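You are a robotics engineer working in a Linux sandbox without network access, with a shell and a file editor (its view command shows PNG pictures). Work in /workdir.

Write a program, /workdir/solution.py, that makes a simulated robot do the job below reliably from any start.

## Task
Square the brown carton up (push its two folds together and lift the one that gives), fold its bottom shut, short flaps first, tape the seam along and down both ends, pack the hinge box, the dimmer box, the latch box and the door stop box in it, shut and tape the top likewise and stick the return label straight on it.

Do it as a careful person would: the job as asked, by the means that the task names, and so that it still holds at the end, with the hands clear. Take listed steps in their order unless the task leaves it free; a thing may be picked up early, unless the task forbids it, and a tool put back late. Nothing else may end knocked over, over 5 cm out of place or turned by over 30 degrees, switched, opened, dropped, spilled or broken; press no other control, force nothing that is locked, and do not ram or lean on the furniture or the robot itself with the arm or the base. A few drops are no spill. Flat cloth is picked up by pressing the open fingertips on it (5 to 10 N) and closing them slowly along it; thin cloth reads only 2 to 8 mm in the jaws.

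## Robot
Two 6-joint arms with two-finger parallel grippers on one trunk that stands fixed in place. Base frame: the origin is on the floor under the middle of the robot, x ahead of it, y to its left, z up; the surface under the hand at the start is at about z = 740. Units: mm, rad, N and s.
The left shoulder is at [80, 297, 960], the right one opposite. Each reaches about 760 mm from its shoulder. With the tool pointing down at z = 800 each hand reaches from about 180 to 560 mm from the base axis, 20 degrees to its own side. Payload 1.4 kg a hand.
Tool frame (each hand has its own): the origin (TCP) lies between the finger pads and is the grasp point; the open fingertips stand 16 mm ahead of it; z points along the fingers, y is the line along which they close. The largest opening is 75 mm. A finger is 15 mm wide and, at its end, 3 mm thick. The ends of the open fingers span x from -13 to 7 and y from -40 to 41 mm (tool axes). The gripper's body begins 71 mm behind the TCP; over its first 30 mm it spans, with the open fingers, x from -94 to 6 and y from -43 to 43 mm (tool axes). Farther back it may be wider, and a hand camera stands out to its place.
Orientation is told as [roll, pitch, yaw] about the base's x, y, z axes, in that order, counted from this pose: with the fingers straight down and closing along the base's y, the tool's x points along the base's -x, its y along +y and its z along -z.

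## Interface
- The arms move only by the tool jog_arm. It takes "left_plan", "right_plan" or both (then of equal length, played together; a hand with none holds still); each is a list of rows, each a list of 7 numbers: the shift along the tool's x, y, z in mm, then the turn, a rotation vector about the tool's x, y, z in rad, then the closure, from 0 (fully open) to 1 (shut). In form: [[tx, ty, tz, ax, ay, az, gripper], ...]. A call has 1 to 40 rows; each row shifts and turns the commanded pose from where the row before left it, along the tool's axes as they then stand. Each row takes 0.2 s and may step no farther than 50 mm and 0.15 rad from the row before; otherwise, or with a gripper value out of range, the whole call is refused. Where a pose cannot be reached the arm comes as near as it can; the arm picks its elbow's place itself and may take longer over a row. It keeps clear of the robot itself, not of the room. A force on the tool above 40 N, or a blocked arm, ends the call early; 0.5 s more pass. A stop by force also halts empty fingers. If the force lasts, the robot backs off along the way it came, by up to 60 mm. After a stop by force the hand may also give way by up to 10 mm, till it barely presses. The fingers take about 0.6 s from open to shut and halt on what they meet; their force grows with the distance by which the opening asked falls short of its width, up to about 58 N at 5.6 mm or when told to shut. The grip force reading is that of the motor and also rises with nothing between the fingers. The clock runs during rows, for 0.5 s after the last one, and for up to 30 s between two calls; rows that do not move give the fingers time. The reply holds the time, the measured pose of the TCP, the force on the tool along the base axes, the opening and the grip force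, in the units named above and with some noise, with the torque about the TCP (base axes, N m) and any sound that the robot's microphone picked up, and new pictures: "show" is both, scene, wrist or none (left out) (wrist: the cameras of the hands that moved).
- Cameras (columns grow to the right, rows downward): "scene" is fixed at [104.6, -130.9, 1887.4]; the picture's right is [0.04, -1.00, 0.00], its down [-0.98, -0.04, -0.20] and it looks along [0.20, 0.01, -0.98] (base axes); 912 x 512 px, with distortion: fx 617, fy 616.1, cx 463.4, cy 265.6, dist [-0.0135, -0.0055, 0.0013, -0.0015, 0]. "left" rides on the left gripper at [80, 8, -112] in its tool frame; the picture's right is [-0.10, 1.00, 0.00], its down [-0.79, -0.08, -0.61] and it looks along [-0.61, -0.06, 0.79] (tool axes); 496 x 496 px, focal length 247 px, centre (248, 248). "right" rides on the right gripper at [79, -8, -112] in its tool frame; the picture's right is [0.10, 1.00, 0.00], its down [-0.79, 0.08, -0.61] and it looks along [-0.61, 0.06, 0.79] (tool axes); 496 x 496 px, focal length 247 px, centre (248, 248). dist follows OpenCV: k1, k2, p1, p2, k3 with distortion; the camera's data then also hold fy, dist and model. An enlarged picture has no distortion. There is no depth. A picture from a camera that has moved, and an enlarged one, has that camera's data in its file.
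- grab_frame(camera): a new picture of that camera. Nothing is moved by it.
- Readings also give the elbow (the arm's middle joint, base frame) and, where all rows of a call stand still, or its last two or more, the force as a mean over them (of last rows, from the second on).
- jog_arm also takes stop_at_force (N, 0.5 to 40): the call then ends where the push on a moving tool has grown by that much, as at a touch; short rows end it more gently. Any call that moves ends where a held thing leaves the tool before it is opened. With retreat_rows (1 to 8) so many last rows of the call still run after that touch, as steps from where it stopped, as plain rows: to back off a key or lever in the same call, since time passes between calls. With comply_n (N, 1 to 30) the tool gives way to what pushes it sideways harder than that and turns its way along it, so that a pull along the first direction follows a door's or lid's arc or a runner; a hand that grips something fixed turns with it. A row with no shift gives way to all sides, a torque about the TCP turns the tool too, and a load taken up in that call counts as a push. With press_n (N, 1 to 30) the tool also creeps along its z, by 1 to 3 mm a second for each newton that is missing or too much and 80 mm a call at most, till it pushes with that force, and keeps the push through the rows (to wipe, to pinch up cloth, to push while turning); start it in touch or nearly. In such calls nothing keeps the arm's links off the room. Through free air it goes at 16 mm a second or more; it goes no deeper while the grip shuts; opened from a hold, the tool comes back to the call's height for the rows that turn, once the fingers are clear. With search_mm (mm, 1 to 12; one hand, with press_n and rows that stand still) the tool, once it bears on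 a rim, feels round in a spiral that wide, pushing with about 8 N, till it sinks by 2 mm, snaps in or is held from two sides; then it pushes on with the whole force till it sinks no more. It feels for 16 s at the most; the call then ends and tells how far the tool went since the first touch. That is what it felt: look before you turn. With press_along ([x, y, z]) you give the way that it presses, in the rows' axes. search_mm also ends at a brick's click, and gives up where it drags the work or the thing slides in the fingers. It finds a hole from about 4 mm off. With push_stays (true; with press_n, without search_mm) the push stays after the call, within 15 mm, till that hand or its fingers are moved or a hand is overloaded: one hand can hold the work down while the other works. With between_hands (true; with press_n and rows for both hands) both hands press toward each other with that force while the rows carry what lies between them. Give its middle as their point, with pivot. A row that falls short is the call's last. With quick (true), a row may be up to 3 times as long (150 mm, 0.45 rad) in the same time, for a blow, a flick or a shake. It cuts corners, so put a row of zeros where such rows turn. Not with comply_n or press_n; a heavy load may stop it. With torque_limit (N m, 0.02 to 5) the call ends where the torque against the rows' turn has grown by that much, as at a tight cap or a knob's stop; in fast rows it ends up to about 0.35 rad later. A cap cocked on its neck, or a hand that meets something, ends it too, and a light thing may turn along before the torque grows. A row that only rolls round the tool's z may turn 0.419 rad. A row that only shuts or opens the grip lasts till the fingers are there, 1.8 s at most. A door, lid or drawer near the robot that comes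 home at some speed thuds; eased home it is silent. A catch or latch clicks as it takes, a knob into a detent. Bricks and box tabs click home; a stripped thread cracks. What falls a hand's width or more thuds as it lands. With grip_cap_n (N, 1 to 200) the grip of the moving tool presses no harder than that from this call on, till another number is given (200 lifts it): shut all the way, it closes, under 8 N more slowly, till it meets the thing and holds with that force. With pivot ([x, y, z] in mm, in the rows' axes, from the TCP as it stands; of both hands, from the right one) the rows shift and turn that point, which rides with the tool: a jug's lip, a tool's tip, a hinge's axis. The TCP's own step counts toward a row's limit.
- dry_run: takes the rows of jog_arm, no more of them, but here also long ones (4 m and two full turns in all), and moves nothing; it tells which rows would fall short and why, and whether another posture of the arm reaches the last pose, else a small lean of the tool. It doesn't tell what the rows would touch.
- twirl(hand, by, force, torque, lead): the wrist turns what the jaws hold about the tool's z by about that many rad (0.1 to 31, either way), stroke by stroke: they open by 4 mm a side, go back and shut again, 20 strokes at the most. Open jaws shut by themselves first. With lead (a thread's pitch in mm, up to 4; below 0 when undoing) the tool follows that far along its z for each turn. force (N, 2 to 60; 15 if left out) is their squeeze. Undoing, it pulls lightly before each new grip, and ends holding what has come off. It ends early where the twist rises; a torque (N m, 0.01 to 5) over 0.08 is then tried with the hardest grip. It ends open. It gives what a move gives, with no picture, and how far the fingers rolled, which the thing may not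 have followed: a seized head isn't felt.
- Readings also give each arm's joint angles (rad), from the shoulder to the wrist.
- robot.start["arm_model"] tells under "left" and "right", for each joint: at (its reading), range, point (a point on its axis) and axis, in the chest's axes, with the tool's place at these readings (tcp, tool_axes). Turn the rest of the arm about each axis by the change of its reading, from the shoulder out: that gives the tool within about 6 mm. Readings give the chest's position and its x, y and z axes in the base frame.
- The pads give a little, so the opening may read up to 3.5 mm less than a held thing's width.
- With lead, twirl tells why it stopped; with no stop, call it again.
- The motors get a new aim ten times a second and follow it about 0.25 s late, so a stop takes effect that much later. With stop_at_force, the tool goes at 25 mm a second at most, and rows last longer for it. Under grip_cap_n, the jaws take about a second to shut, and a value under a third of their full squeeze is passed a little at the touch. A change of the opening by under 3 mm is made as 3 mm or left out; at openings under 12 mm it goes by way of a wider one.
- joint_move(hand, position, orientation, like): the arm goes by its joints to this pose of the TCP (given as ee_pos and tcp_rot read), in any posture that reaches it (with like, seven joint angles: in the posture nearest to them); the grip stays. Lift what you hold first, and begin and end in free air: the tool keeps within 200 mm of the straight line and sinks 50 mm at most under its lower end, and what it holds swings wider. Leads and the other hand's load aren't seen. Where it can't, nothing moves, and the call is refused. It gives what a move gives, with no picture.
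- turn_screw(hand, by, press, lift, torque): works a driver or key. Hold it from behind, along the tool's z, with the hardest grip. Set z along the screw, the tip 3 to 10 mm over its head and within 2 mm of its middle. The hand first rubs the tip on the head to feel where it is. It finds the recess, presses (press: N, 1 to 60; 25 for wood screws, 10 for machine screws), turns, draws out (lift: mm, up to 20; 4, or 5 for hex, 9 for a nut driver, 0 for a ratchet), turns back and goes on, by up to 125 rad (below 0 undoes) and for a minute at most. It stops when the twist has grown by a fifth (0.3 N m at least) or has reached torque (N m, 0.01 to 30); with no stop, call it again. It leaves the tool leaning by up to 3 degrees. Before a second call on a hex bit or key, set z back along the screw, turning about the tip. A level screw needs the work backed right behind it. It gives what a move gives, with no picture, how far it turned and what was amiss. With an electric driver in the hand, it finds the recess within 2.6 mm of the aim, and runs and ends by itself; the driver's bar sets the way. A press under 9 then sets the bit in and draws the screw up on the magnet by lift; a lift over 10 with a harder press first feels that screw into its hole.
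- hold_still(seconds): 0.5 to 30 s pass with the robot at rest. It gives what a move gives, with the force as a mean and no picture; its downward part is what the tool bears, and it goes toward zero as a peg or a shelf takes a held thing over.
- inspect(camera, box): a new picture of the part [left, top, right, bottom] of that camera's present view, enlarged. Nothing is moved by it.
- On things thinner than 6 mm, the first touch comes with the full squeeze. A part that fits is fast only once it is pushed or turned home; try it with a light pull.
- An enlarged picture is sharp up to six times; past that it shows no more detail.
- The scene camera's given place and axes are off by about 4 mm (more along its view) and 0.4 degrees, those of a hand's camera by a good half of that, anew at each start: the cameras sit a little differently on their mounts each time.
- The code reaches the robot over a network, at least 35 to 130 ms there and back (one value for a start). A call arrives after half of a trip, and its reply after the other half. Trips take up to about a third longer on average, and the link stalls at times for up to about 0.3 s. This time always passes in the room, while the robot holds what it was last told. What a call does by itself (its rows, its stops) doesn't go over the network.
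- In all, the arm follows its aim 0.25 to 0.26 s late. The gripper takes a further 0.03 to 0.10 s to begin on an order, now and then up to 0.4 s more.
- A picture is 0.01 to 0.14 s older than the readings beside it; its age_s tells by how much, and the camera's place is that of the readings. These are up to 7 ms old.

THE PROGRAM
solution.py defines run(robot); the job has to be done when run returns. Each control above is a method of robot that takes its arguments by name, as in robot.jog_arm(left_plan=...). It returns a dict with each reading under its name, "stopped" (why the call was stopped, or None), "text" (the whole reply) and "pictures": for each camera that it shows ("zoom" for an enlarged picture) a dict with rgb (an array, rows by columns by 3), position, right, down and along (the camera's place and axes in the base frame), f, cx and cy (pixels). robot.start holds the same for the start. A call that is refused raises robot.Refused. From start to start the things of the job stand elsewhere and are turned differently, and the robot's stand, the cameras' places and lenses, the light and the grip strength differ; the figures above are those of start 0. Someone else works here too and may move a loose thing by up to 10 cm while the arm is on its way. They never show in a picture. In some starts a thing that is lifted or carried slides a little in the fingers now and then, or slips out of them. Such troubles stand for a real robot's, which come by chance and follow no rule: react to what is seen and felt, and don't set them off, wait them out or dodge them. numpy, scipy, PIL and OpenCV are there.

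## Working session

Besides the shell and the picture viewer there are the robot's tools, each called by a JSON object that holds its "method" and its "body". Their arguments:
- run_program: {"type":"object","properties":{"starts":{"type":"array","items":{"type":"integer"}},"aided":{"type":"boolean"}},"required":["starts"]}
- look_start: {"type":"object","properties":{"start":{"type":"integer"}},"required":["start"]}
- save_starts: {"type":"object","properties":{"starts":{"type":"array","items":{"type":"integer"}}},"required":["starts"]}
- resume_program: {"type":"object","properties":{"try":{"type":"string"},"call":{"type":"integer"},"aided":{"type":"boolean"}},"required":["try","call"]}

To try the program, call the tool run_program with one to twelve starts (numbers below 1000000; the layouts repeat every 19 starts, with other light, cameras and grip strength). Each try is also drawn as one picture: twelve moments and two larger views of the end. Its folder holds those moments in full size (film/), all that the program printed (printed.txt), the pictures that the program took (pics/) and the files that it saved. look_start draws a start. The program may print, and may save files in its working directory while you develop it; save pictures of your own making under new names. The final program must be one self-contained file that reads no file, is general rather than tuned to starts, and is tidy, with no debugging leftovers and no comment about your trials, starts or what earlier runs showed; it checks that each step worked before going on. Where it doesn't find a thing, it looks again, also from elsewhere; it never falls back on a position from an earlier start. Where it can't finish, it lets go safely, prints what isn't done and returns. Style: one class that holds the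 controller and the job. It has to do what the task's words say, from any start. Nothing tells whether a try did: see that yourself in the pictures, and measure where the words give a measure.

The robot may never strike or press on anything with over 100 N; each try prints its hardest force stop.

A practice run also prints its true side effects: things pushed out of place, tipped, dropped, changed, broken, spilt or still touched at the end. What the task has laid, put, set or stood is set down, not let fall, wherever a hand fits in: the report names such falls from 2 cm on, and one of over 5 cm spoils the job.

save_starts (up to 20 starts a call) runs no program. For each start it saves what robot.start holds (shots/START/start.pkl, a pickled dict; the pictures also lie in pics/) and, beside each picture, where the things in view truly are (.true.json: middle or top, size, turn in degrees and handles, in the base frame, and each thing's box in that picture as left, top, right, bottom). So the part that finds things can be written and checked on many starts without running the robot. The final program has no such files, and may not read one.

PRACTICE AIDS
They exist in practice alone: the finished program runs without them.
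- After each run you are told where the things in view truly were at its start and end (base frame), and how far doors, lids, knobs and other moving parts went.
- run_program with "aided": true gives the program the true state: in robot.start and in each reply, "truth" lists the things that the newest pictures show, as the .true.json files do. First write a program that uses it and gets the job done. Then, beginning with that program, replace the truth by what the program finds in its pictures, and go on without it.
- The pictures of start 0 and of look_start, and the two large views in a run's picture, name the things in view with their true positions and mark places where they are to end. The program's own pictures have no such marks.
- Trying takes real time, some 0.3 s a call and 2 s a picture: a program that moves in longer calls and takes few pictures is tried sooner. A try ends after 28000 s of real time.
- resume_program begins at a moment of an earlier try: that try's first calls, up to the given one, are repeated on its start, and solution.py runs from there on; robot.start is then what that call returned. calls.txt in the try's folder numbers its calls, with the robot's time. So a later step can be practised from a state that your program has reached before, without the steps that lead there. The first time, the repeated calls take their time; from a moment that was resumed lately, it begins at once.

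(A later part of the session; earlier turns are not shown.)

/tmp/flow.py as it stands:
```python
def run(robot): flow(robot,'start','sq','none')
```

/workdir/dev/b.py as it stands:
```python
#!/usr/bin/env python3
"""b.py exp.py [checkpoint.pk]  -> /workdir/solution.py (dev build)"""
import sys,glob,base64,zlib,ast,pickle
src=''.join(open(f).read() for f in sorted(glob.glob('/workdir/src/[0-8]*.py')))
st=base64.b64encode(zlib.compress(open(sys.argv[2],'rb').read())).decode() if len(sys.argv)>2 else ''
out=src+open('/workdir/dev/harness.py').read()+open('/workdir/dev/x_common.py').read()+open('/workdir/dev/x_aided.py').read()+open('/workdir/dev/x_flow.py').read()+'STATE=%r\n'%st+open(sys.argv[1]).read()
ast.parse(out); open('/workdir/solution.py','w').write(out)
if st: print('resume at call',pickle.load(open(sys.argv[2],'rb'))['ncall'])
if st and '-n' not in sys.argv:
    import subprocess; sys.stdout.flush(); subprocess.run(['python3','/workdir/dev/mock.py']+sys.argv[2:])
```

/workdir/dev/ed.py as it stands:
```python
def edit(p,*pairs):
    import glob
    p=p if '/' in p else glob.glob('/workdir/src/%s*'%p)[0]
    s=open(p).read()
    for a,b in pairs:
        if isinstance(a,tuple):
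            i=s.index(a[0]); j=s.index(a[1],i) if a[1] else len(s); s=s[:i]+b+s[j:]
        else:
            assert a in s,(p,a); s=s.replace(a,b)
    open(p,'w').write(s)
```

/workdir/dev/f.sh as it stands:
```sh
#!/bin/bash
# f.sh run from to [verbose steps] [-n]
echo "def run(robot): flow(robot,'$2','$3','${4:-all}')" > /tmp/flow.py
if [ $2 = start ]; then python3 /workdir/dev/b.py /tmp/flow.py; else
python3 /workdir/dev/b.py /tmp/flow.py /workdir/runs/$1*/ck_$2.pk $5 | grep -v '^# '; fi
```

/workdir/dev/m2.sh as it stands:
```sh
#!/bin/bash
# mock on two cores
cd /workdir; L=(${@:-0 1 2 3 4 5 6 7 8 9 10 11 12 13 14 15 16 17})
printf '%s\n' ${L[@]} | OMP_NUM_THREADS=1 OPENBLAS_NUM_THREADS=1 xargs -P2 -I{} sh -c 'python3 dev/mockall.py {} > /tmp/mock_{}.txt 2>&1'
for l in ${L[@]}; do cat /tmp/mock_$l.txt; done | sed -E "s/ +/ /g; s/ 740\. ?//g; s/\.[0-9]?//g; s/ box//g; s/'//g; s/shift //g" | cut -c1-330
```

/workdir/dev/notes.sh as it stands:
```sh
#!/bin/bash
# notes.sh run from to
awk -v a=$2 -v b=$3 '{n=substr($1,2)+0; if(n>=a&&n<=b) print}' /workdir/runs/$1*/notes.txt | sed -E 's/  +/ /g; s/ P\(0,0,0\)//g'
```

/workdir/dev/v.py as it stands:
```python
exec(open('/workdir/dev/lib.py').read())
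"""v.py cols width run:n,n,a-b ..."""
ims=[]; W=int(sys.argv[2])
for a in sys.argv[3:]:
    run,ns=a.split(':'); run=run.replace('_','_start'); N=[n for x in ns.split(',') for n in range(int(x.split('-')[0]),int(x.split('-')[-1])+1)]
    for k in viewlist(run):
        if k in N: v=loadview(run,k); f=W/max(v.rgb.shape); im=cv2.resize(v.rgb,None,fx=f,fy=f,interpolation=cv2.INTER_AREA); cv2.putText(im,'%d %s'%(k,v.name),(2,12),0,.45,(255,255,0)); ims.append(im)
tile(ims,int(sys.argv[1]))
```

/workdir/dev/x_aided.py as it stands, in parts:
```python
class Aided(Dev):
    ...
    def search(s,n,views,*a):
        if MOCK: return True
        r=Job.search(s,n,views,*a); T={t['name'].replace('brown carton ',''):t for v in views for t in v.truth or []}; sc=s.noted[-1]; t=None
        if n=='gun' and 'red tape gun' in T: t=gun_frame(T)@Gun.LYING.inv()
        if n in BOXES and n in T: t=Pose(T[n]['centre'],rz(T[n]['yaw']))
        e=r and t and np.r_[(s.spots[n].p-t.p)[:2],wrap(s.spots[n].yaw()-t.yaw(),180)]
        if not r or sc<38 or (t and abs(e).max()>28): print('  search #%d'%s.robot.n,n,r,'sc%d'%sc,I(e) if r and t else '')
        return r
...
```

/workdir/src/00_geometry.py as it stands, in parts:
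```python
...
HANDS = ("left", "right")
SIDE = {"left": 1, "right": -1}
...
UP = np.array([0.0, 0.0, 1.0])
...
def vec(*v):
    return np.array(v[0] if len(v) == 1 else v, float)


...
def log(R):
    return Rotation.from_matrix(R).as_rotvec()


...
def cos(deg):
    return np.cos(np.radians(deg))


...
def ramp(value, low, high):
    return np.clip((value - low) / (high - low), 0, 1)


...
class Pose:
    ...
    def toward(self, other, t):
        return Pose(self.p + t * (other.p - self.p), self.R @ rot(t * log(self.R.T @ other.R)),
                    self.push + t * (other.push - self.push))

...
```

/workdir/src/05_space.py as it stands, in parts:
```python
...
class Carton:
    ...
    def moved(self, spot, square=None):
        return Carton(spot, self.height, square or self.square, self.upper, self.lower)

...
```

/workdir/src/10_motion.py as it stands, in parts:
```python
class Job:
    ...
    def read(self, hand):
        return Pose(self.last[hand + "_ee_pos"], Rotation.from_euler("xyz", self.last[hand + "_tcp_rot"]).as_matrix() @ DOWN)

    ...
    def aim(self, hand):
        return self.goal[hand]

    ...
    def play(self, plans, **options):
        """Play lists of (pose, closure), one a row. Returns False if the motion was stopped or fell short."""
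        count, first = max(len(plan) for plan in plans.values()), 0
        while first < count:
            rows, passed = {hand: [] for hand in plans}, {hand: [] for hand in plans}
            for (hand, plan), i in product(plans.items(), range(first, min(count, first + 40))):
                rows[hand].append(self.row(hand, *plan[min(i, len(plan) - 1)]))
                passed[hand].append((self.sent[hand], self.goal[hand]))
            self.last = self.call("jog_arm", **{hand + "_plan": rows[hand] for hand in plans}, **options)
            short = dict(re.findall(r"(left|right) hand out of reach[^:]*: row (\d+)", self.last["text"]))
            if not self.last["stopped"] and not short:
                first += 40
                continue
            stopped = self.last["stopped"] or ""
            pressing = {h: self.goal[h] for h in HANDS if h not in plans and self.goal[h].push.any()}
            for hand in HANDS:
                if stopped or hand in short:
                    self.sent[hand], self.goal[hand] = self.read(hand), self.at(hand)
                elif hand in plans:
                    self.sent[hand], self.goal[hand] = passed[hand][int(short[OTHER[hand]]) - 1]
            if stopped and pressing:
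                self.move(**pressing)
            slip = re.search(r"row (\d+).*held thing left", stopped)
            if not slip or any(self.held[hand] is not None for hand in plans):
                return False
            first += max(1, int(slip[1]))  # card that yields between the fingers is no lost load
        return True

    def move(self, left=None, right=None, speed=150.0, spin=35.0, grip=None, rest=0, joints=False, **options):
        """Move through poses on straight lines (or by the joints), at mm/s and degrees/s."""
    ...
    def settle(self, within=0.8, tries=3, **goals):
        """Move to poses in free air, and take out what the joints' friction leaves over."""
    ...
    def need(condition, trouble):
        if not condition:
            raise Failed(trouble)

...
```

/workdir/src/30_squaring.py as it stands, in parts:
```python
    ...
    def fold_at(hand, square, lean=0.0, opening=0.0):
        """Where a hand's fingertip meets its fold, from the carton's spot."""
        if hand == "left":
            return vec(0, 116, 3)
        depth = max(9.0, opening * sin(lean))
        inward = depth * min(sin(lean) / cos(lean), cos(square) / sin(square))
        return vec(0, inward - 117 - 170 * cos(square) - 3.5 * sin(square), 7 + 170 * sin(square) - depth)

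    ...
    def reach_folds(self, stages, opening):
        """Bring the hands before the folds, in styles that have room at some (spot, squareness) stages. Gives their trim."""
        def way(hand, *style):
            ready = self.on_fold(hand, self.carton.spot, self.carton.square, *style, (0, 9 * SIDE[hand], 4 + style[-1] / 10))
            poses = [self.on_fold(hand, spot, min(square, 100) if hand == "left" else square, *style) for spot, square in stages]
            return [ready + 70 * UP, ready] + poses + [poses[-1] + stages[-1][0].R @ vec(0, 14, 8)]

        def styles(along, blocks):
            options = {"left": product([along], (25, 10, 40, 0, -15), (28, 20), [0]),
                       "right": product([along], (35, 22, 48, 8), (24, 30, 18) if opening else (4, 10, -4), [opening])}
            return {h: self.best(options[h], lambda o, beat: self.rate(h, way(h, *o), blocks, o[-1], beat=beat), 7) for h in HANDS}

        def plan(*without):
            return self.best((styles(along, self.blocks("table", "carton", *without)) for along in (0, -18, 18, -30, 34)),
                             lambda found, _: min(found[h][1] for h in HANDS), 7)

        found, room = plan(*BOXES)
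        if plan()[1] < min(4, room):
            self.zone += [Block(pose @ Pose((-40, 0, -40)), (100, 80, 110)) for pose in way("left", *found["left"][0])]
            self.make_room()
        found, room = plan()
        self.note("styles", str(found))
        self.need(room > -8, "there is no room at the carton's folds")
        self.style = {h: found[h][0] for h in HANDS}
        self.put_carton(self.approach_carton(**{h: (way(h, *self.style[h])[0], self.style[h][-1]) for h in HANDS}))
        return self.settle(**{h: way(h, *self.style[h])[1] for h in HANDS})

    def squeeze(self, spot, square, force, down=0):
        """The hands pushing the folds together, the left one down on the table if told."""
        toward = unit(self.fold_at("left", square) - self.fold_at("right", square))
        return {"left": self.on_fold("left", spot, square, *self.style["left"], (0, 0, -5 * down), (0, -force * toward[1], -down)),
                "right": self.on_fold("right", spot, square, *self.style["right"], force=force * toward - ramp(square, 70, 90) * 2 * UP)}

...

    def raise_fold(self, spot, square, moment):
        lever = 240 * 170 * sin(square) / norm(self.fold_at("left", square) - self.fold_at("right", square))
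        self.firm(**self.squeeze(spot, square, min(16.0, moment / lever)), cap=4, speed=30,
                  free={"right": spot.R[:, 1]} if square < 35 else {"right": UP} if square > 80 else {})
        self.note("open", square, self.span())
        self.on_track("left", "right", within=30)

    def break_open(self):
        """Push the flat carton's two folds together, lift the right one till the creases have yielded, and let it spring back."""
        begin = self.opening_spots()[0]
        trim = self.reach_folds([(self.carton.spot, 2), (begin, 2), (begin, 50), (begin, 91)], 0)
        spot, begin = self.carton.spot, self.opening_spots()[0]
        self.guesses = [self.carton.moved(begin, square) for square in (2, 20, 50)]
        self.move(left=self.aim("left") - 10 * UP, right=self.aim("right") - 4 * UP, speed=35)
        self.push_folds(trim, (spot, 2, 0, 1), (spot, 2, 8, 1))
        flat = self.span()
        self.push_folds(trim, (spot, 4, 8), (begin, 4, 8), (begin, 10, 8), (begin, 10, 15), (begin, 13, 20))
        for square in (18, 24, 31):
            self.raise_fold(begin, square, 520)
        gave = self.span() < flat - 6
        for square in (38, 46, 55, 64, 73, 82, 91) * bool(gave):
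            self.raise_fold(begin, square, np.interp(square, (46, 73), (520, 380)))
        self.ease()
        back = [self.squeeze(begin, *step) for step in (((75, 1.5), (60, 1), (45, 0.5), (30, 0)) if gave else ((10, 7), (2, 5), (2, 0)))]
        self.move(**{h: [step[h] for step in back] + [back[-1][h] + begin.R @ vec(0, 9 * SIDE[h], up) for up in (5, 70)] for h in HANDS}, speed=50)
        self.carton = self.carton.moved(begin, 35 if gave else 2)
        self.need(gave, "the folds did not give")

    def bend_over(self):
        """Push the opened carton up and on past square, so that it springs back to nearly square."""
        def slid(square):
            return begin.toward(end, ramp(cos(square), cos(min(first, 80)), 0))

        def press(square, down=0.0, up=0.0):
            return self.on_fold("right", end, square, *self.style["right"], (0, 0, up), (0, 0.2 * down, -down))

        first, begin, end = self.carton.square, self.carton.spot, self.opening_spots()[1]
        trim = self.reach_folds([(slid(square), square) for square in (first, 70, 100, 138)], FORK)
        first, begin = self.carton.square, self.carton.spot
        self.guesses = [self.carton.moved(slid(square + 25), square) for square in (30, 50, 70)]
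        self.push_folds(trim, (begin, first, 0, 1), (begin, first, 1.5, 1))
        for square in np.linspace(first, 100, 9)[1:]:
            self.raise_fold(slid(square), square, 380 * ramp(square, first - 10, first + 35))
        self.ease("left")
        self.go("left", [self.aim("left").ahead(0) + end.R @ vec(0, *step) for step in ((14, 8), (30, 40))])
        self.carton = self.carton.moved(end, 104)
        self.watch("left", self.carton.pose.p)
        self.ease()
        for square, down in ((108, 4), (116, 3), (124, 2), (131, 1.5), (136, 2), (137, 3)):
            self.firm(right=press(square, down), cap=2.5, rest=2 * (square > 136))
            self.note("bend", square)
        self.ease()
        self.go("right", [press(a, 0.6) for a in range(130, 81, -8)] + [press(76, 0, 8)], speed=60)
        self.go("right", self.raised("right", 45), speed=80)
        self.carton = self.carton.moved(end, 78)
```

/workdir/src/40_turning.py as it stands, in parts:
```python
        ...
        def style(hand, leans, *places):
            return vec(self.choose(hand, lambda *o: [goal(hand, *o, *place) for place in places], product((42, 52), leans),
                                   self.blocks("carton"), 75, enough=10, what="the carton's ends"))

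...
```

```bash
cd /workdir && dev/notes.sh 077_start9 36 118 | grep -v -E "carton|search" | cut -c1-140 | sed 's/np.float64//g'; grep -E '^#(76|79|80) ' runs/077_start9/log.txt | cut -c1-900
```

```text
#39 press 2 [0 1] 412.9 |l e(-2,7,4) P(0,0,-1) w0 |r e(0,-1,1) w0
#40 press 2 [8 1] 397.6 |l e(-2,5,5) P(2,-8,-1) w0 |r e(-2,12,2) P(-2,8,0) w0
#41 press 4 [8] 398.3 |l e(0,2,1) P(2,-8,0) w0 |r e(-4,7,-3) P(-2,8,0) w0
#42 press 4 [8] 398.2 |l e(0,2,1) P(2,-8,0) w0 |r e(-4,7,-3) P(-2,8,0) w0
#43 press 10 [8] 397.7 |l e(-1,1,1) P(2,-8,0) w0 |r e(-7,4,-6) P(-2,8,0) w0
#44 press 10 [15] 392.4 |l e(0,-1,2) P(4,-14,0) w0 |r e(-8,8,-5) P(-4,14,-1) w0
#45 press 13 [20] 387.3 |l e(2,-3,2) P(6,-19,0) w0 |r e(-9,10,-7) P(-6,19,-2) w0
#46 open 18 387.9 |l e(3,-2,2) P(4,-15,0) w0 |r e(-6,7,-5) P(-4,15,-2) w0
#47 open 24 386.6 |l e(2,-1,1) P(3,-11,0) w0 |r e(-2,7,-1) P(-3,12,-1) w0
#48 open 31 382.0 |l e(2,0,1) P(2,-8,0) w0 |r e(-1,8,2) P(-3,9,-1) w0
#49 open 38 376.8 |l e(1,0,1) P(1,-7,0) w0 |r e(0,6,1) P(-2,7,-1) w0
#50 open 46 370.0 |l e(1,0,0) P(1,-5,0) w0 |r e(0,3,0) P(-2,5,-1) w0
#51 open 55 359.5 |l e(0,1,0) P(0,-4,0) w0 |r e(-1,1,1) P(-2,4,-1) w0
#52 open 64 346.7 |l e(0,1,0) P(0,-3,0) w0 |r e(-1,-1,1) P(-1,2,-1) w0
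#53 open 73 332.6 |l e(0,1,0) P(0,-2,0) w0 |r e(0,-5,2) P(-1,2,-1) w0
#54 open 82 314.0 |l e(0,2,0) P(0,-2,0) w0 |r e(0,-4,3) P(0,2,-3) w0
#55 open 91 283.5 |l e(-1,3,0) P(0,-2,-1) w0 |r e(-3,0,-7) P(0,2,-4) w0
#61 styles {'left': ((0, 25, 28, 0), 15.0), 'right': ((0, 35, 24, 40.0), 15.0)} |l e(0,0,-3) w75 |r e(1,2,-1) w75
#71 press 27.4 [0 1] 391.6 |l e(-2,4,3) P(0,0,-1) w0 |r e(3,-3,3) w40
#72 press 27.4 [1.5 1. ] 388.6 |l e(-2,3,3) P(0,-1,-1) w0 |r e(1,-1,3) P(0,1,0) w40
#73 open 36.5 378.1 |l e(-3,6,0) P(1,-2,0) w0 |r e(-2,3,-1) P(-1,2,-1) w40
#74 open 45.6 370.1 |l e(-4,15,-1) P(2,-4,-2) w0 |r e(-9,5,-5) P(-1,2,-1) w40
#75 open 54.6 367.7 |l e(-7,26,-1) P(3,-5,-3) w0 |r e(-8,6,-5) P(-1,2,0) w40
#76 open 63.7 372.1 |l e(0,0,0) w0 |r e(0,0,0) w40
#77 open 72.8 372.4 |l e(0,0,0) w0 |r e(0,0,0) w40
#78 open 81.9 367.7 |l e(0,0,0) w0 |r e(0,0,0) w40
#79 open 90.9 353.0 |l e(0,0,0) w0 |r e(0,0,0) w40
#80 open 100.0 344.8 |l e(0,0,0) w0 |r e(0,0,0) w40
#83 bend 108 |l e(1,-6,-3) w75 |r e(-15,-8,-19) P(0,1,-4) w40
#84 bend 116 |l e(1,-6,-3) w75 |r e(-4,-1,-5) P(0,1,-1) w40
#85 bend 124 |l e(1,-6,-3) w75 |r e(2,1,4) w40
#86 bend 131 |l e(1,-6,-3) w75 |r e(4,2,6) P(1,0,0) w40
#87 bend 136 |l e(1,-6,-3) w75 |r e(0,0,2) P(0,1,-1) w40
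#88 bend 137 |l e(1,-6,-3) w75 |r e(-4,-2,-6) P(1,1,-3) w40
#94 styles {'left': ((0, 25, 28, 0), 15.0), 'right': ((0, 35, 24, 40.0), 15.0)} |l e(1,-6,-3) w75 |r e(1,-3,2) w75
#104 press 24.7 [0 1] 396.7 |l e(-5,9,5) P(0,0,-1) w0 |r e(5,-3,5) w40
#105 press 24.7 [1.5 1. ] 386.9 |l e(-5,8,5) P(0,-1,-1) w0 |r e(-1,5,3) P(0,1,0) w40
#106 open 34.2 362.9 |l e(-3,-2,2) P(1,-3,0) w0 |r e(-10,10,-4) P(-1,3,-1) w40
#107 open 43.6 348.3 |l e(0,-3,1) P(2,-3,-1) w0 |r e(-9,13,-2) P(0,3,-1) w40
#108 open 53.0 339.1 |l e(3,-4,3) P(2,-3,-2) w0 |r e(-5,6,-4) P(0,2,-1) w40
#109 open 62.4 331.2 |l e(1,-2,2) P(2,-2,-2) w0 |r e(-2,2,-3) P(0,1,0) w40
#110 open 71.8 321.1 |l e(3,1,1) P(1,-2,-2) w0 |r e(1,-1,-1) w40
#111 open 81.2 313.4 |l e(-1,12,-1) P(1,-2,-2) w0 |r e(-2,-4,-5) P(0,-1,0) w40
#112 open 90.6 304.6 |l e(0,0,0) w0 |r e(0,0,0) w40
#113 open 100.0 261.0 |l e(2,0,0) P(2,-4,-3) w0 |r e(2,-1,0) P(1,1,-1) w40
#116 bend 108 |l e(-1,0,-2) w75 |r e(-16,-7,-18) P(0,1,-4) w40
#117 bend 116 |l e(-1,0,-2) w75 |r e(-4,-2,-4) P(0,1,-2) w40
#118 bend 124 |l e(-1,0,-2) w75 |r e(2,2,4) P(1,0,0) w40
#76 jog_arm {'left_plan': 3, 'right_plan': 3} | time: 126.2 left_ee_pos: [381.1, 261.0, 763.7] left_tcp_rot: [-0.414, -0.51, 0.462] left_force: [-2.6, 0.8, 4.5] left_ft_torque: [0.09, 0.07, 0.03] left_grip_width: 0.0 left_grasp_force: 0.1 left_joint angles: [-0.017, 0.353, 0.0, 2.601, -0.438, 1.4, 0.393] left_elbow: [171.2, 301.9, 1207.8] right_ee_pos: [468.7, -71.8, 904.7] right_tcp_rot: [0.595, -0.539, -0.124] right_force: [1.2, 0.3, 1.0] right_ft_torque: [-0.04, 0.05, -0.01] right_grip_width: 40.1 right_grasp_force: 0.8 right_joint angles: [0.367, 0.358, 0.0, 1.888, 0.162, 1.272, 0.438] right_elbow: [165.0, -260.1, 1207.1] left joints allow a turn about the tool's z of: [2.618, -1.571] right joints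 allow a turn about the tool's z of: [1.571, -2.618] chest position: [0.1, -0.0, 960.2] chest axes: [[1.0, -0.0002, 0.0001], [0.0002, 1.0, 0.0], [-0.0001, 0.0, 1.0]] stops so far: 1, the har
#79 jog_arm {'left_plan': 16, 'right_plan': 16} | time: 132.7 left_ee_pos: [384.5, 249.4, 761.6] left_tcp_rot: [-0.455, -0.498, 0.55] left_force: [-4.3, 3.1, 8.1] left_ft_torque: [-0.05, 0.17, -0.1] left_grip_width: 0.5 left_grasp_force: 0.0 left_joint angles: [0.021, 0.375, 0.0, 2.611, -0.494, 1.431, 0.499] left_elbow: [177.0, 297.9, 1206.0] right_ee_pos: [464.7, -51.9, 929.9] right_tcp_rot: [0.609, -0.537, -0.128] right_force: [-0.1, -0.2, 0.8] right_ft_torque: [-0.03, -0.02, 0.0] right_grip_width: 39.8 right_grasp_force: 0.1 right_joint angles: [0.412, 0.332, 0.0, 1.824, 0.236, 1.293, 0.478] right_elbow: [156.9, -257.0, 1210.1] left joints allow a turn about the tool's z of: [2.618, -1.571] right joints allow a turn about the tool's z of: [1.571, -2.618] chest position: [-0.2, 0.1, 960.2] chest axes: [[1.0, 0.0002, 0.0004], [-0.0002, 1.0, 0.0], [-0.0004, 0.0, 1.0]] stops so far: 4, th
#80 jog_arm {'left_plan': 13, 'right_plan': 13} | time: 134.4 left_ee_pos: [384.1, 252.9, 761.2] left_tcp_rot: [-0.533, -0.499, 0.598] left_force: [-6.7, 5.0, 11.3] left_ft_torque: [-0.06, 0.25, -0.06] left_grip_width: 0.5 left_grasp_force: 0.0 left_joint angles: [-0.023, 0.396, 0.0, 2.651, -0.595, 1.368, 0.51] left_elbow: [181.9, 303.2, 1204.1] right_ee_pos: [462.3, -40.0, 931.6] right_tcp_rot: [0.616, -0.547, -0.131] right_force: [1.3, -0.2, 1.1] right_ft_torque: [-0.01, 0.01, -0.04] right_grip_width: 39.8 right_grasp_force: 0.0 right_joint angles: [0.442, 0.333, 0.0, 1.824, 0.22, 1.312, 0.499] right_elbow: [155.9, -254.0, 1209.0] left joints allow a turn about the tool's z of: [2.618, -1.571] right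 joints allow a turn about the tool's z of: [1.571, -2.618] chest position: [-0.3, 0.2, 960.2] chest axes: [[1.0, 0.0001, 0.0005], [-0.0001, 1.0, 0.0], [-0.0005, 0.0, 1.0]] stops so far: 5, 
```

```bash
cd /workdir && dev/notes.sh 077_start0 150 215 | grep -v -E "search|styles|bend" | cut -c1-110 | sed 's/np.float64//g'; dev/notes.sh 077_start2 50 82 | grep -v -E "search|styles|bend" | cut -c1-110
```

```text
#150 open 82 305.8 |l e(-1,1,2) P(0,-1,-3) w0 |r e(0,-2,-5) P(0,2,-3) w0
#151 open 91 280.7 |l e(-1,1,2) P(0,-1,-4) w0 |r e(0,2,-7) P(0,2,-4) w0
#157 carton 0 [353.8 110.9 7.6 28. ] 86.4 |l e(3,-2,0) w74 |r e(4,0,0) w75
#157 carton 0 [343.7 122.2 9. 2. ] 28.4 |l e(3,-2,0) w74 |r e(4,0,0) w75
#157 carton 0 [353.8 111. 7.6 27.9] 86.3 |l e(3,-2,0) w74 |r e(4,0,0) w75
#157 carton 0 [353.7 110.8 7.6 28. ] 86.4 |l e(3,-2,0) w74 |r e(4,0,0) w75
#157 carton #157 (354,111,8) sq27 sc86 err(-12,-2,0,2) (0,0,0,0) (1,0,0,0)
#162 carton 0 [351.7 113. 7.6 27.2] 80.9 |l e(1,-2,2) w0 |r e(2,-1,2) w40
#162 carton #162 (352,113,8) sq27 sc80 err(-14,1,0,1) (0,0,0,0) (1,0,0,0)
#167 press 27.2 [0 1] 391.9 |l e(-1,4,3) P(0,0,-1) w0 |r e(3,-2,1) w40
#168 press 27.2 [1.5 1. ] 387.9 |l e(-1,4,4) P(0,-1,-1) w0 |r e(1,1,1) P(0,1,0) w40
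#169 open 36.3 376.5 |l e(-3,3,-1) P(0,-2,0) w0 |r e(0,2,-2) P(0,2,-1) w40
#170 open 45.4 365.1 |l e(-2,1,-2) P(1,-4,-1) w0 |r e(2,1,1) P(-1,2,0) w40
#171 open 54.5 349.1 |l e(0,0,0) P(1,-4,-1) w0 |r e(1,3,2) P(-1,2,0) w40
#172 open 63.6 332.3 |l e(-2,-1,0) P(1,-4,-1) w0 |r e(1,4,2) P(-1,2,0) w40
#173 open 72.7 322.4 |l e(-2,2,-2) P(1,-4,-1) w0 |r e(-1,-2,-1) P(-1,1,-1) w41
#174 open 81.8 312.9 |l e(-5,11,-2) P(1,-3,-1) w0 |r e(-4,-2,-4) P(-1,1,-1) w41
#175 open 90.9 302.6 |l e(-9,22,-2) P(2,-5,-2) w0 |r e(-3,-2,-2) P(0,1,-2) w41
#176 open 100.0 303.3 |l e(0,0,0) w0 |r e(0,0,0) w40
#190 carton 0 [388.3 29. 4.7 67.8] 12.9 |l e(3,0,-1) w75 |r e(-3,3,-3) w75
#190 carton 0 [381.9 111.4 5.1 27. ] 86.4 |l e(3,0,-1) w75 |r e(-3,3,-3) w75
#190 carton 0 [381.9 111.2 5.1 27.1] 86.3 |l e(3,0,-1) w75 |r e(-3,3,-3) w75
#190 carton 0 [392. 33.1 4.1 63. ] 12.9 |l e(3,0,-1) w75 |r e(-3,3,-3) w75
#190 carton #190 (382,111,5) sq27 sc12 err(-12,-1,0,1) (0,0,0,0) (1,0,0,0)
#195 carton 0 [379.5 113.2 5.1 26.5] 82.0 |l e(0,-2,1) w0 |r e(-3,3,0) w40
#195 carton #195 (380,113,5) sq26 sc82 err(-14,1,0,1) (0,0,0,0) (1,0,0,0)
#200 press 26.5 [0 1] 388.9 |l e(0,1,1) P(0,0,-1) w0 |r e(-6,0,-2) w40
#201 press 26.5 [1.5 1. ] 386.6 |l e(-1,1,1) P(0,-1,-1) w0 |r e(-6,2,-3) P(0,1,0) w40
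#202 open 35.7 376.1 |l e(0,3,-2) P(0,-3,0) w0 |r e(-1,3,-1) P(0,3,-1) w40
#203 open 44.9 363.5 |l e(-1,1,-1) P(0,-3,0) w0 |r e(-1,3,2) P(0,2,0) w40
#204 open 54.1 350.4 |l e(-2,2,-2) P(0,-4,1) w0 |r e(1,4,2) P(0,2,-1) w40
#205 open 63.2 333.8 |l e(-3,1,-2) P(0,-4,1) w0 |r e(1,5,1) P(0,2,-1) w40
#206 open 72.4 325.8 |l e(-3,7,-2) P(1,-4,1) w0 |r e(-3,0,-3) P(-1,1,-1) w40
#207 open 81.6 317.8 |l e(-2,16,-2) P(1,-5,-1) w0 |r e(-5,-5,-6) P(-1,0,-1) w41
#208 open 90.8 312.0 |l e(0,0,0) w0 |r e(0,0,0) w40
#209 open 100.0 298.1 |l e(0,0,0) w0 |r e(0,0,0) w40
#50 open 46 367.2 |l e(0,1,-1) P(0,-5,1) w0 |r e(-2,7,4) P(0,6,-1) w0
#51 open 55 359.9 |l e(-1,1,-1) P(0,-4,1) w0 |r e(-1,0,1) P(0,4,-2) w0
#52 open 64 346.6 |l e(-1,2,-1) P(0,-3,1) w0 |r e(0,-1,2) P(0,3,-2) w0
#53 open 73 331.2 |l e(-1,2,-1) P(0,-2,1) w0 |r e(0,-3,1) P(0,2,-2) w0
#54 open 82 302.0 |l e(1,0,0) P(0,-2,1) w0 |r e(-5,-2,-12) P(1,3,-4) w0
#55 open 91 275.4 |l e(1,-1,0) P(0,-2,1) w0 |r e(-4,2,-14) P(1,3,-4) w0
#61 carton 0 [518.4 264.2 -3.1 26.1] 82.5 |l e(4,2,-3) w75 |r e(1,0,-2) w75
#61 carton 0 [519.6 263.6 -2.6 2. ] 6.9 |l e(4,2,-3) w75 |r e(1,0,-2) w75
#61 carton 0 [518.4 264.2 -3.1 26.1] 82.6 |l e(4,2,-3) w75 |r e(1,0,-2) w75
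#61 carton 0 [518.2 263.4 -3.6 39.9] 45.5 |l e(4,2,-3) w75 |r e(1,0,-2) w75
#61 carton #61 (518,264,-3) sq26 sc45 err(-5,-2,0,0) (0,0,0,0) (0,0,0,0)
#66 carton 0 [519.2 264.4 -3.4 27.9] 80.3 |l e(1,-1,-1) w0 |r e(0,3,-2) w40
#66 carton #66 (519,264,-3) sq27 sc80 err(-4,-2,0,1) (0,0,0,0) (0,0,0,0)
#71 press 27.9 [0 1] 392.5 |l e(-1,7,5) P(0,0,-1) w0 |r e(-2,-2,0) w40
#72 press 27.9 [1.5 1. ] 385.2 |l e(-1,5,5) P(0,-1,-1) w0 |r e(-2,4,1) P(0,1,0) w40
#73 open 36.9 376.8 |l e(1,7,-1) P(0,-2,0) w0 |r e(-1,5,-2) P(0,2,-1) w40
#74 open 45.9 365.1 |l e(1,5,-1) P(0,-4,0) w0 |r e(0,4,0) P(0,2,0) w40
#75 open 54.9 346.9 |l e(0,0,-1) P(0,-4,0) w0 |r e(4,6,5) P(0,2,0) w40
#76 open 63.9 333.0 |l e(-3,2,-1) P(0,-4,0) w0 |r e(1,5,3) P(-1,2,-1) w40
#77 open 73.0 321.8 |l e(-1,3,-1) P(0,-4,0) w0 |r e(0,0,0) P(-1,1,-1) w41
#78 open 82.0 314.4 |l e(2,12,-1) P(0,-4,0) w0 |r e(0,-4,-2) P(-1,0,-2) w41
#79 open 91.0 282.6 |l e(0,-3,-1) P(1,-5,0) w0 |r e(2,-3,1) P(-1,1,-3) w40
#80 open 100.0 253.8 |l e(-4,-8,1) P(0,-5,0) w0 |r e(-1,0,0) P(-1,1,-3) w40
```

```bash
cd /workdir && grep -E '^#(76) ' runs/077_start9/log.txt | cut -c900-1500; grep -h STOP runs/0[4-7]*/printed.txt | sed -E 's/\[[0-9]+\]//; s/[0-9]+/N/g' | sort | uniq -c; cat > /tmp/e.py <<'EOF'
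exec(open('/workdir/dev/ed.py').read())
edit('30',('return vec(0, 116, 3)','return vec(0, 116, 13)'),
('(0, 0, -5 * down)','(0, 0, -15 * down)'),
('"""The hands pushing the folds together, the left one down on the table if told."""','"""The hands pushing the folds together. The left one may be down on the table, where it would jam if it slid."""'),
('(0, 9 * SIDE[hand], 4 + style[-1] / 10))','(0, 9, -5) if hand == "left" else (0, -9, 2 + opening / 8))'),
('self.move(left=self.aim("left") - 10 * UP, right=self.aim("right") - 4 * UP, speed=35)\n        ',''),
('''        return self.settle(**{h: way(h, *self.style[h])[1] for h in HANDS})
''','''        trim = self.settle(**{h: way(h, *self.style[h])[1] for h in HANDS})
        self.move(left=self.aim("left") - 9 * UP, right=self.aim("right") - (2 + opening / 8) * UP, speed=35)
        return trim
'''),
('def raise_fold(self, spot, square, moment):','def raise_fold(self, spot, square, moment, down=0):'),
('min(16.0, moment / lever))','min(16.0, moment / lever), down)'),
('''return begin.toward(end, ramp(cos(square), cos(min(first, 80)), 0))''','''return begin.toward(end, ramp(square, max(first + 4, 55), 95))'''),
('380 * ramp(square, first - 10, first + 35))','380 * ramp(square, first - 10, first + 35), ramp(square, 54, 36))'),
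('((75, 1.5), (60, 1), (45, 0.5), (30, 0)) if gave else ((10, 7), (2, 5), (2, 0))','((75, 1.5), (60, 1, 0.6), (30, 0, 0.6)) if gave else ((10, 7), (2, 5, 0.6), (2, 0, 0.6))'),
('self.carton.moved(begin, 35 if gave else 2)','self.carton.moved(begin, 28 if gave else 2)'),
('for square in (2, 20, 50)]','for square in (2, 20)]'),
('[self.carton.moved(slid(square + 25), square) for square in (30, 50, 70)]','[self.carton.moved(slid(square + 45), square) for square in (28, 45)] + [self.carton]'),
)
edit('10',('''            if stopped and pressing:
''','''            self.need(not stopped or "held thing left" in stopped, "a hand met too much resistance")
            if stopped and pressing:
'''))
EOF
python3 /tmp/e.py; grep -n "stop_at_force" src/*.py; dev/m2.sh 0 7 9 2| grep -E '!!|rror' | cut -c1-200 | head; dev/f.sh 0 start label none
```

```text
rdest at 43 N stopped in row 3 (left hand): the force on the tool passed its limit at 43 N (the readings are from after the stop); the commanded pose is now the measured one
      1    STOP stopped in row N (left hand): the arm was blocked (hand on something outside); the command
     23    STOP stopped in row N (left hand): the force on the tool passed its limit at N N (the readings
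      7    STOP stopped in row N (left hand): the held thing left the tool; the commanded pose is now the 
      2    STOP stopped in row N (right hand): the arm was blocked (hand on something outside); the comman
      1    STOP stopped in row N (right hand): the held thing left the tool; the commanded pose is now th
      3    STOP stopped in row N (right hand): the held thing left the tool; the commanded pose is now the
```

```bash
cd /workdir && dev/notes.sh 074_start5 222 262 | cut -c1-170; cat runs/074_start5/printed.txt | cut -c1-160 | tail -22; python3 dev/v.py 4 380 074_5:224-251
```

```text
#223 pin |l e(2,2,0) P(0,0,-18) w44 |r e(0,0,-1) w36 Bbf=90 fbf=90 lbf=90 lw=88 rbf=90 (416,-64,876) -27.0
#228 search gun 0 [ 424.4 -222.8 59.2] 66.8 |l e(2,1,0) P(0,0,-18) w44 |r e(1,0,0) w55
#240 search gun 0 [ 421.2 -223.1 59.3] -48.6 |l e(-11,8,-14) w44 |r e(-1,0,1) w0
#242 search gun 160 [242.2 -51.1 -28.7] -14.0 |l e(-11,8,-14) w44 |r e(-1,0,1) w0
#251 search gun 760 [ 881.5 -172.7 123.1] 18.0 |l e(-10,8,-8) w75 |r e(0,1,-2) w75
#251 TROUBLE the gun is not to be seen |l e(-10,8,-8) w75 |r e(0,1,-2) w75 Bbf=53 fbf=53 lbf=88 lw=88 rbf=88 (368,-69,876) -42.0
#260 carton 0 [430.8 -1. 51.6 90. ] 29.7 |l e(-9,7,-2) w75 |r e(0,0,-1) w75
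#260 carton 0 [428.1 -2.7 49.2 90. ] 32.5 |l e(-9,7,-2) w75 |r e(0,0,-1) w75
#260 carton 1 [426.2 -2.2 48.6 90. ] 52.0 |l e(-9,7,-2) w75 |r e(0,0,-1) w75
#260 carton 1 [426.4 -2.3 48.5 90. ] 43.2 |l e(-9,7,-2) w75 |r e(0,0,-1) w75
#260 carton #260 (426,-2,49) sq89 sc43 err(2,2,0,1) (88,88,53,53) (0,1,0,0)
While taking the tape gun, the gun is not to be seen.
  search #320 gun False sc-49 
  search #323 gun False sc-25 
  search #331 gun False sc15 
  [332] the gun is not to be seen
While taking the tape gun, the gun is not to be seen.
  search #338 gun False sc-49 
  search #341 gun False sc-29 
  search #349 gun False sc16 
  [350] the gun is not to be seen
While taking the tape gun, the gun is not to be seen.
  search #356 gun False sc-49 
  search #359 gun False sc-34 
  search #367 gun False sc12 
  [368] the gun is not to be seen
While taking the tape gun, the gun is not to be seen.
While shutting and taping, taking the tape gun did not succeed.
 carton #386 (426,-2,49) sq89 sc0 err(142,-186,-64,1) (88,88,53,52) (0,-1,0,0) BAD176
While shutting and taping, the carton is not to be seen.
 carton #402 (426,-2,49) sq89 sc2 err(142,-186,-64,1) (88,88,53,52) (0,-1,0,0) BAD176
While shutting and taping, the carton is not to be seen.
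FAILED in taped0 #402 Failed('shutting and taping did not succeed') [('repeat', 1248)]
```

View /tmp/m.png

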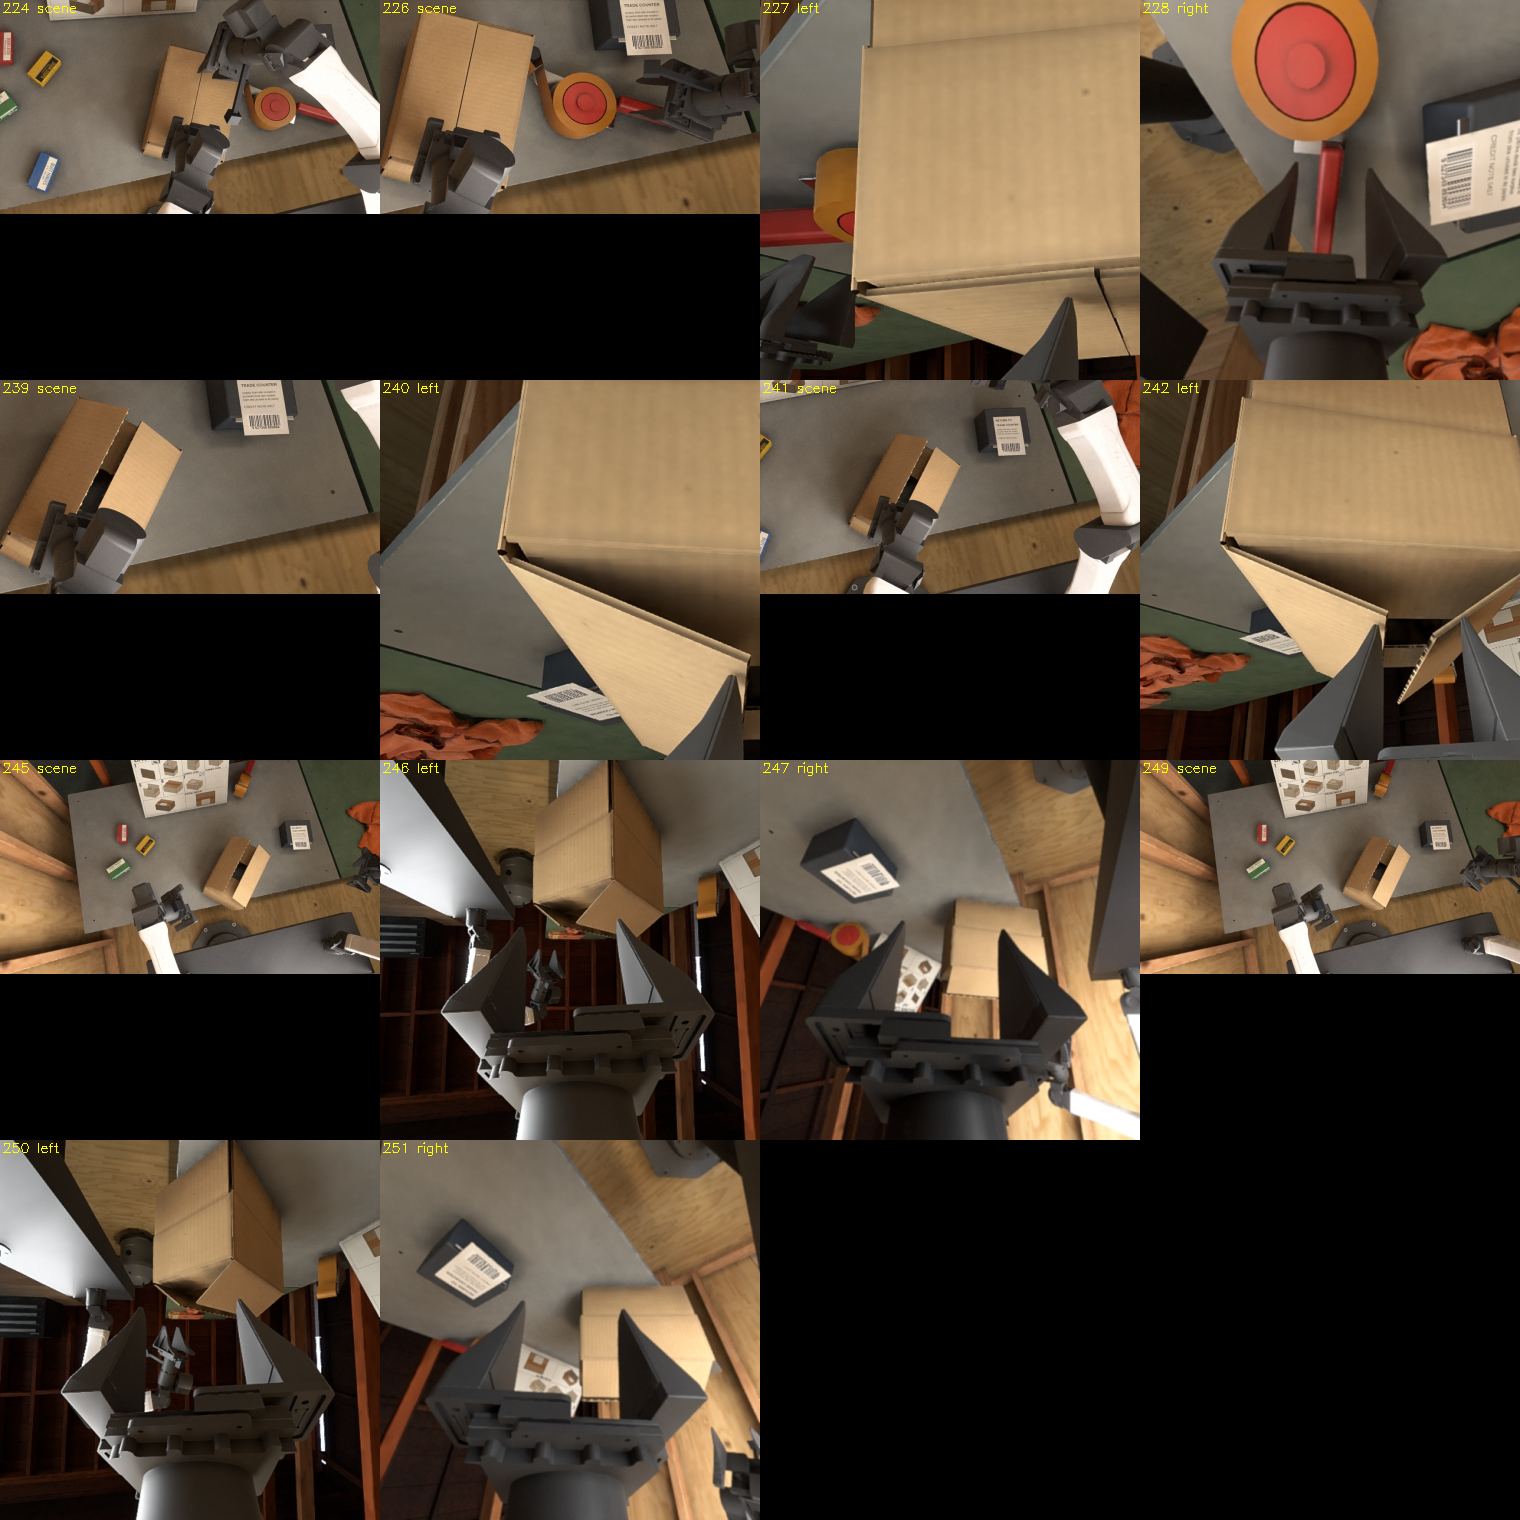

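```bash
cd /workdir && python3 - <<'EOF'
import re,glob
for l in open('runs/074_start5/log.txt'):
    n=int(l.split()[0][1:])
    if 231<=n<=238:
        g=lambda k:re.search(k+r': (\[[^\]]*\]|[-0-9.]+)',l)[1]
        print(l.split('|')[0],g('time'),g('right_ee_pos'),g('right_tcp_rot'),g('right_grip_width'),g('right_grasp_force'),g('right_force'),'L',g('left_ee_pos'),g('left_force'),l[l.index('chest axes')+80:][:200].strip())
for f in sorted(glob.glob('runs/0[5-7]*/log.txt')):
    L=open(f).read().split('\n')
    for i,l in enumerate(L):
        if 'held thing left' in l:
            h=re.search(r'\((left|right) hand\)',l)[1]
            g=lambda k,l=l:re.search(k+r': (\[[^\]]*\]|[-0-9.]+)',l)[1]
            p=[x for x in L[:i] if 'jog_arm' in x]
            print(f.split('/')[1],l.split('|')[0][:45],re.search(r'row \d+',l)[0],g(h+'_ee_pos'),'w',g(h+'_grip_width',p[-1]) if p else '',g(h+'_grip_width'))
EOF
```

```text
#231 jog_arm {'right_plan': 5}  349.4 [403.7, -306.1, 764.2] [-0.002, 0.257, -2.096] 54.8 0.1 [0.5, 0.6, 0.7] L [364.4, 63.9, 941.3] [-0.2, 0.7, 17.4] 
#232 jog_arm {'right_plan': 7, 'grip_cap_n': 200}  351.7 [403.1, -306.0, 763.1] [-0.004, 0.257, -2.103] 21.8 60.0 [1.2, -0.2, 1.4] L [364.4, 63.9, 941.3] [0.7, 0.8, 17.1] 
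#233 jog_arm {'right_plan': 7}  353.8 [400.6, -305.9, 818.5] [-0.016, 0.252, -2.107] 21.8 59.9 [0.7, 0.7, -5.1] L [364.3, 63.9, 941.3] [-0.1, 1.2, 17.4] 
#234 jog_arm {'right_plan': 31}  361.2 [615.4, -57.6, 1122.3] [-0.822, -1.307, 1.901] 0.0 41.5 [0.5, -1.2, 0.1] L [382.8, 52.2, 964.1] [-0.2, 0.6, 2.4] ud stopped in row 31 (right hand): the held thing left the tool; the commanded pose is now the measured one
#235 jog_arm {'left_plan': 9}  363.6 [615.4, -57.5, 1122.1] [-0.822, -1.307, 1.901] 0.0 42.3 [-0.7, 0.0, -0.5] L [355.4, 67.4, 937.4] [-0.1, 0.2, 18.8] 
#236 jog_arm {'left_plan': 12, 'right_plan': 12}  366.7 [615.4, -57.6, 1122.2] [-0.822, -1.307, 1.901] 0.0 42.0 [-0.3, -1.3, -0.6] L [360.4, 64.2, 948.6] [0.8, 0.4, 4.1] 
#237 jog_arm {'left_plan': 6}  368.6 [615.4, -57.6, 1122.2] [-0.822, -1.307, 1.901] 0.0 42.0 [0.1, -0.2, 1.0] L [345.3, 75.3, 983.1] [-1.3, 1.1, 0.2] 
#238 jog_arm {'right_plan': 6}  370.4 [615.1, -57.5, 1182.9] [-0.836, -1.308, 1.915] 0.0 41.8 [-6.5, -1.6, -3.6] L [345.5, 75.0, 983.6] [-0.8, 1.4, -0.2] 
060_start8 #154 jog_arm {'left_plan': 2, 'right_plan': 2 row 2 [352.6, 99.3, 920.2] w 27.1 27.1
060_start8 #156 jog_arm {'left_plan': 4, 'right_plan': 4 row 4 [350.5, 103.2, 920.1] w 27.1 27.1
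060_start8 #170 jog_arm {'right_plan': 5}  row 3 [372.8, 81.9, 922.6] w 27.1 27.1
060_start8 #171 jog_arm {'right_plan': 2}  row 2 [386.2, 67.0, 928.8] w 27.1 27.1
060_start8 #249 jog_arm {'right_plan': 28}  row 1 [298.4, -386.5, 844.5] w 29.2 0.0
065_start8 #625 jog_arm {'left_plan': 4}  row 4 [405.1, 361.0, 826.7] w 43.9 17.0
067_start8 #368 jog_arm {'left_plan': 4}  row 4 [358.0, 457.8, 817.5] w 51.3 24.4
069_start8 #492 jog_arm {'left_plan': 19}  row 5 [581.7, 381.7, 890.8] w 52.7 29.0
074_start14 #745 jog_arm {'right_plan': 5}  row 5 [364.0, -272.1, 800.6] w 21.9 0.0
074_start5 #234 jog_arm {'right_plan': 31}  row 31 [615.4, -57.6, 1122.3] w 21.8 0.0
074_start6 #740 jog_arm {'right_plan': 7}  row 5 [355.3, -352.1, 826.8] w 21.8 0.0
```

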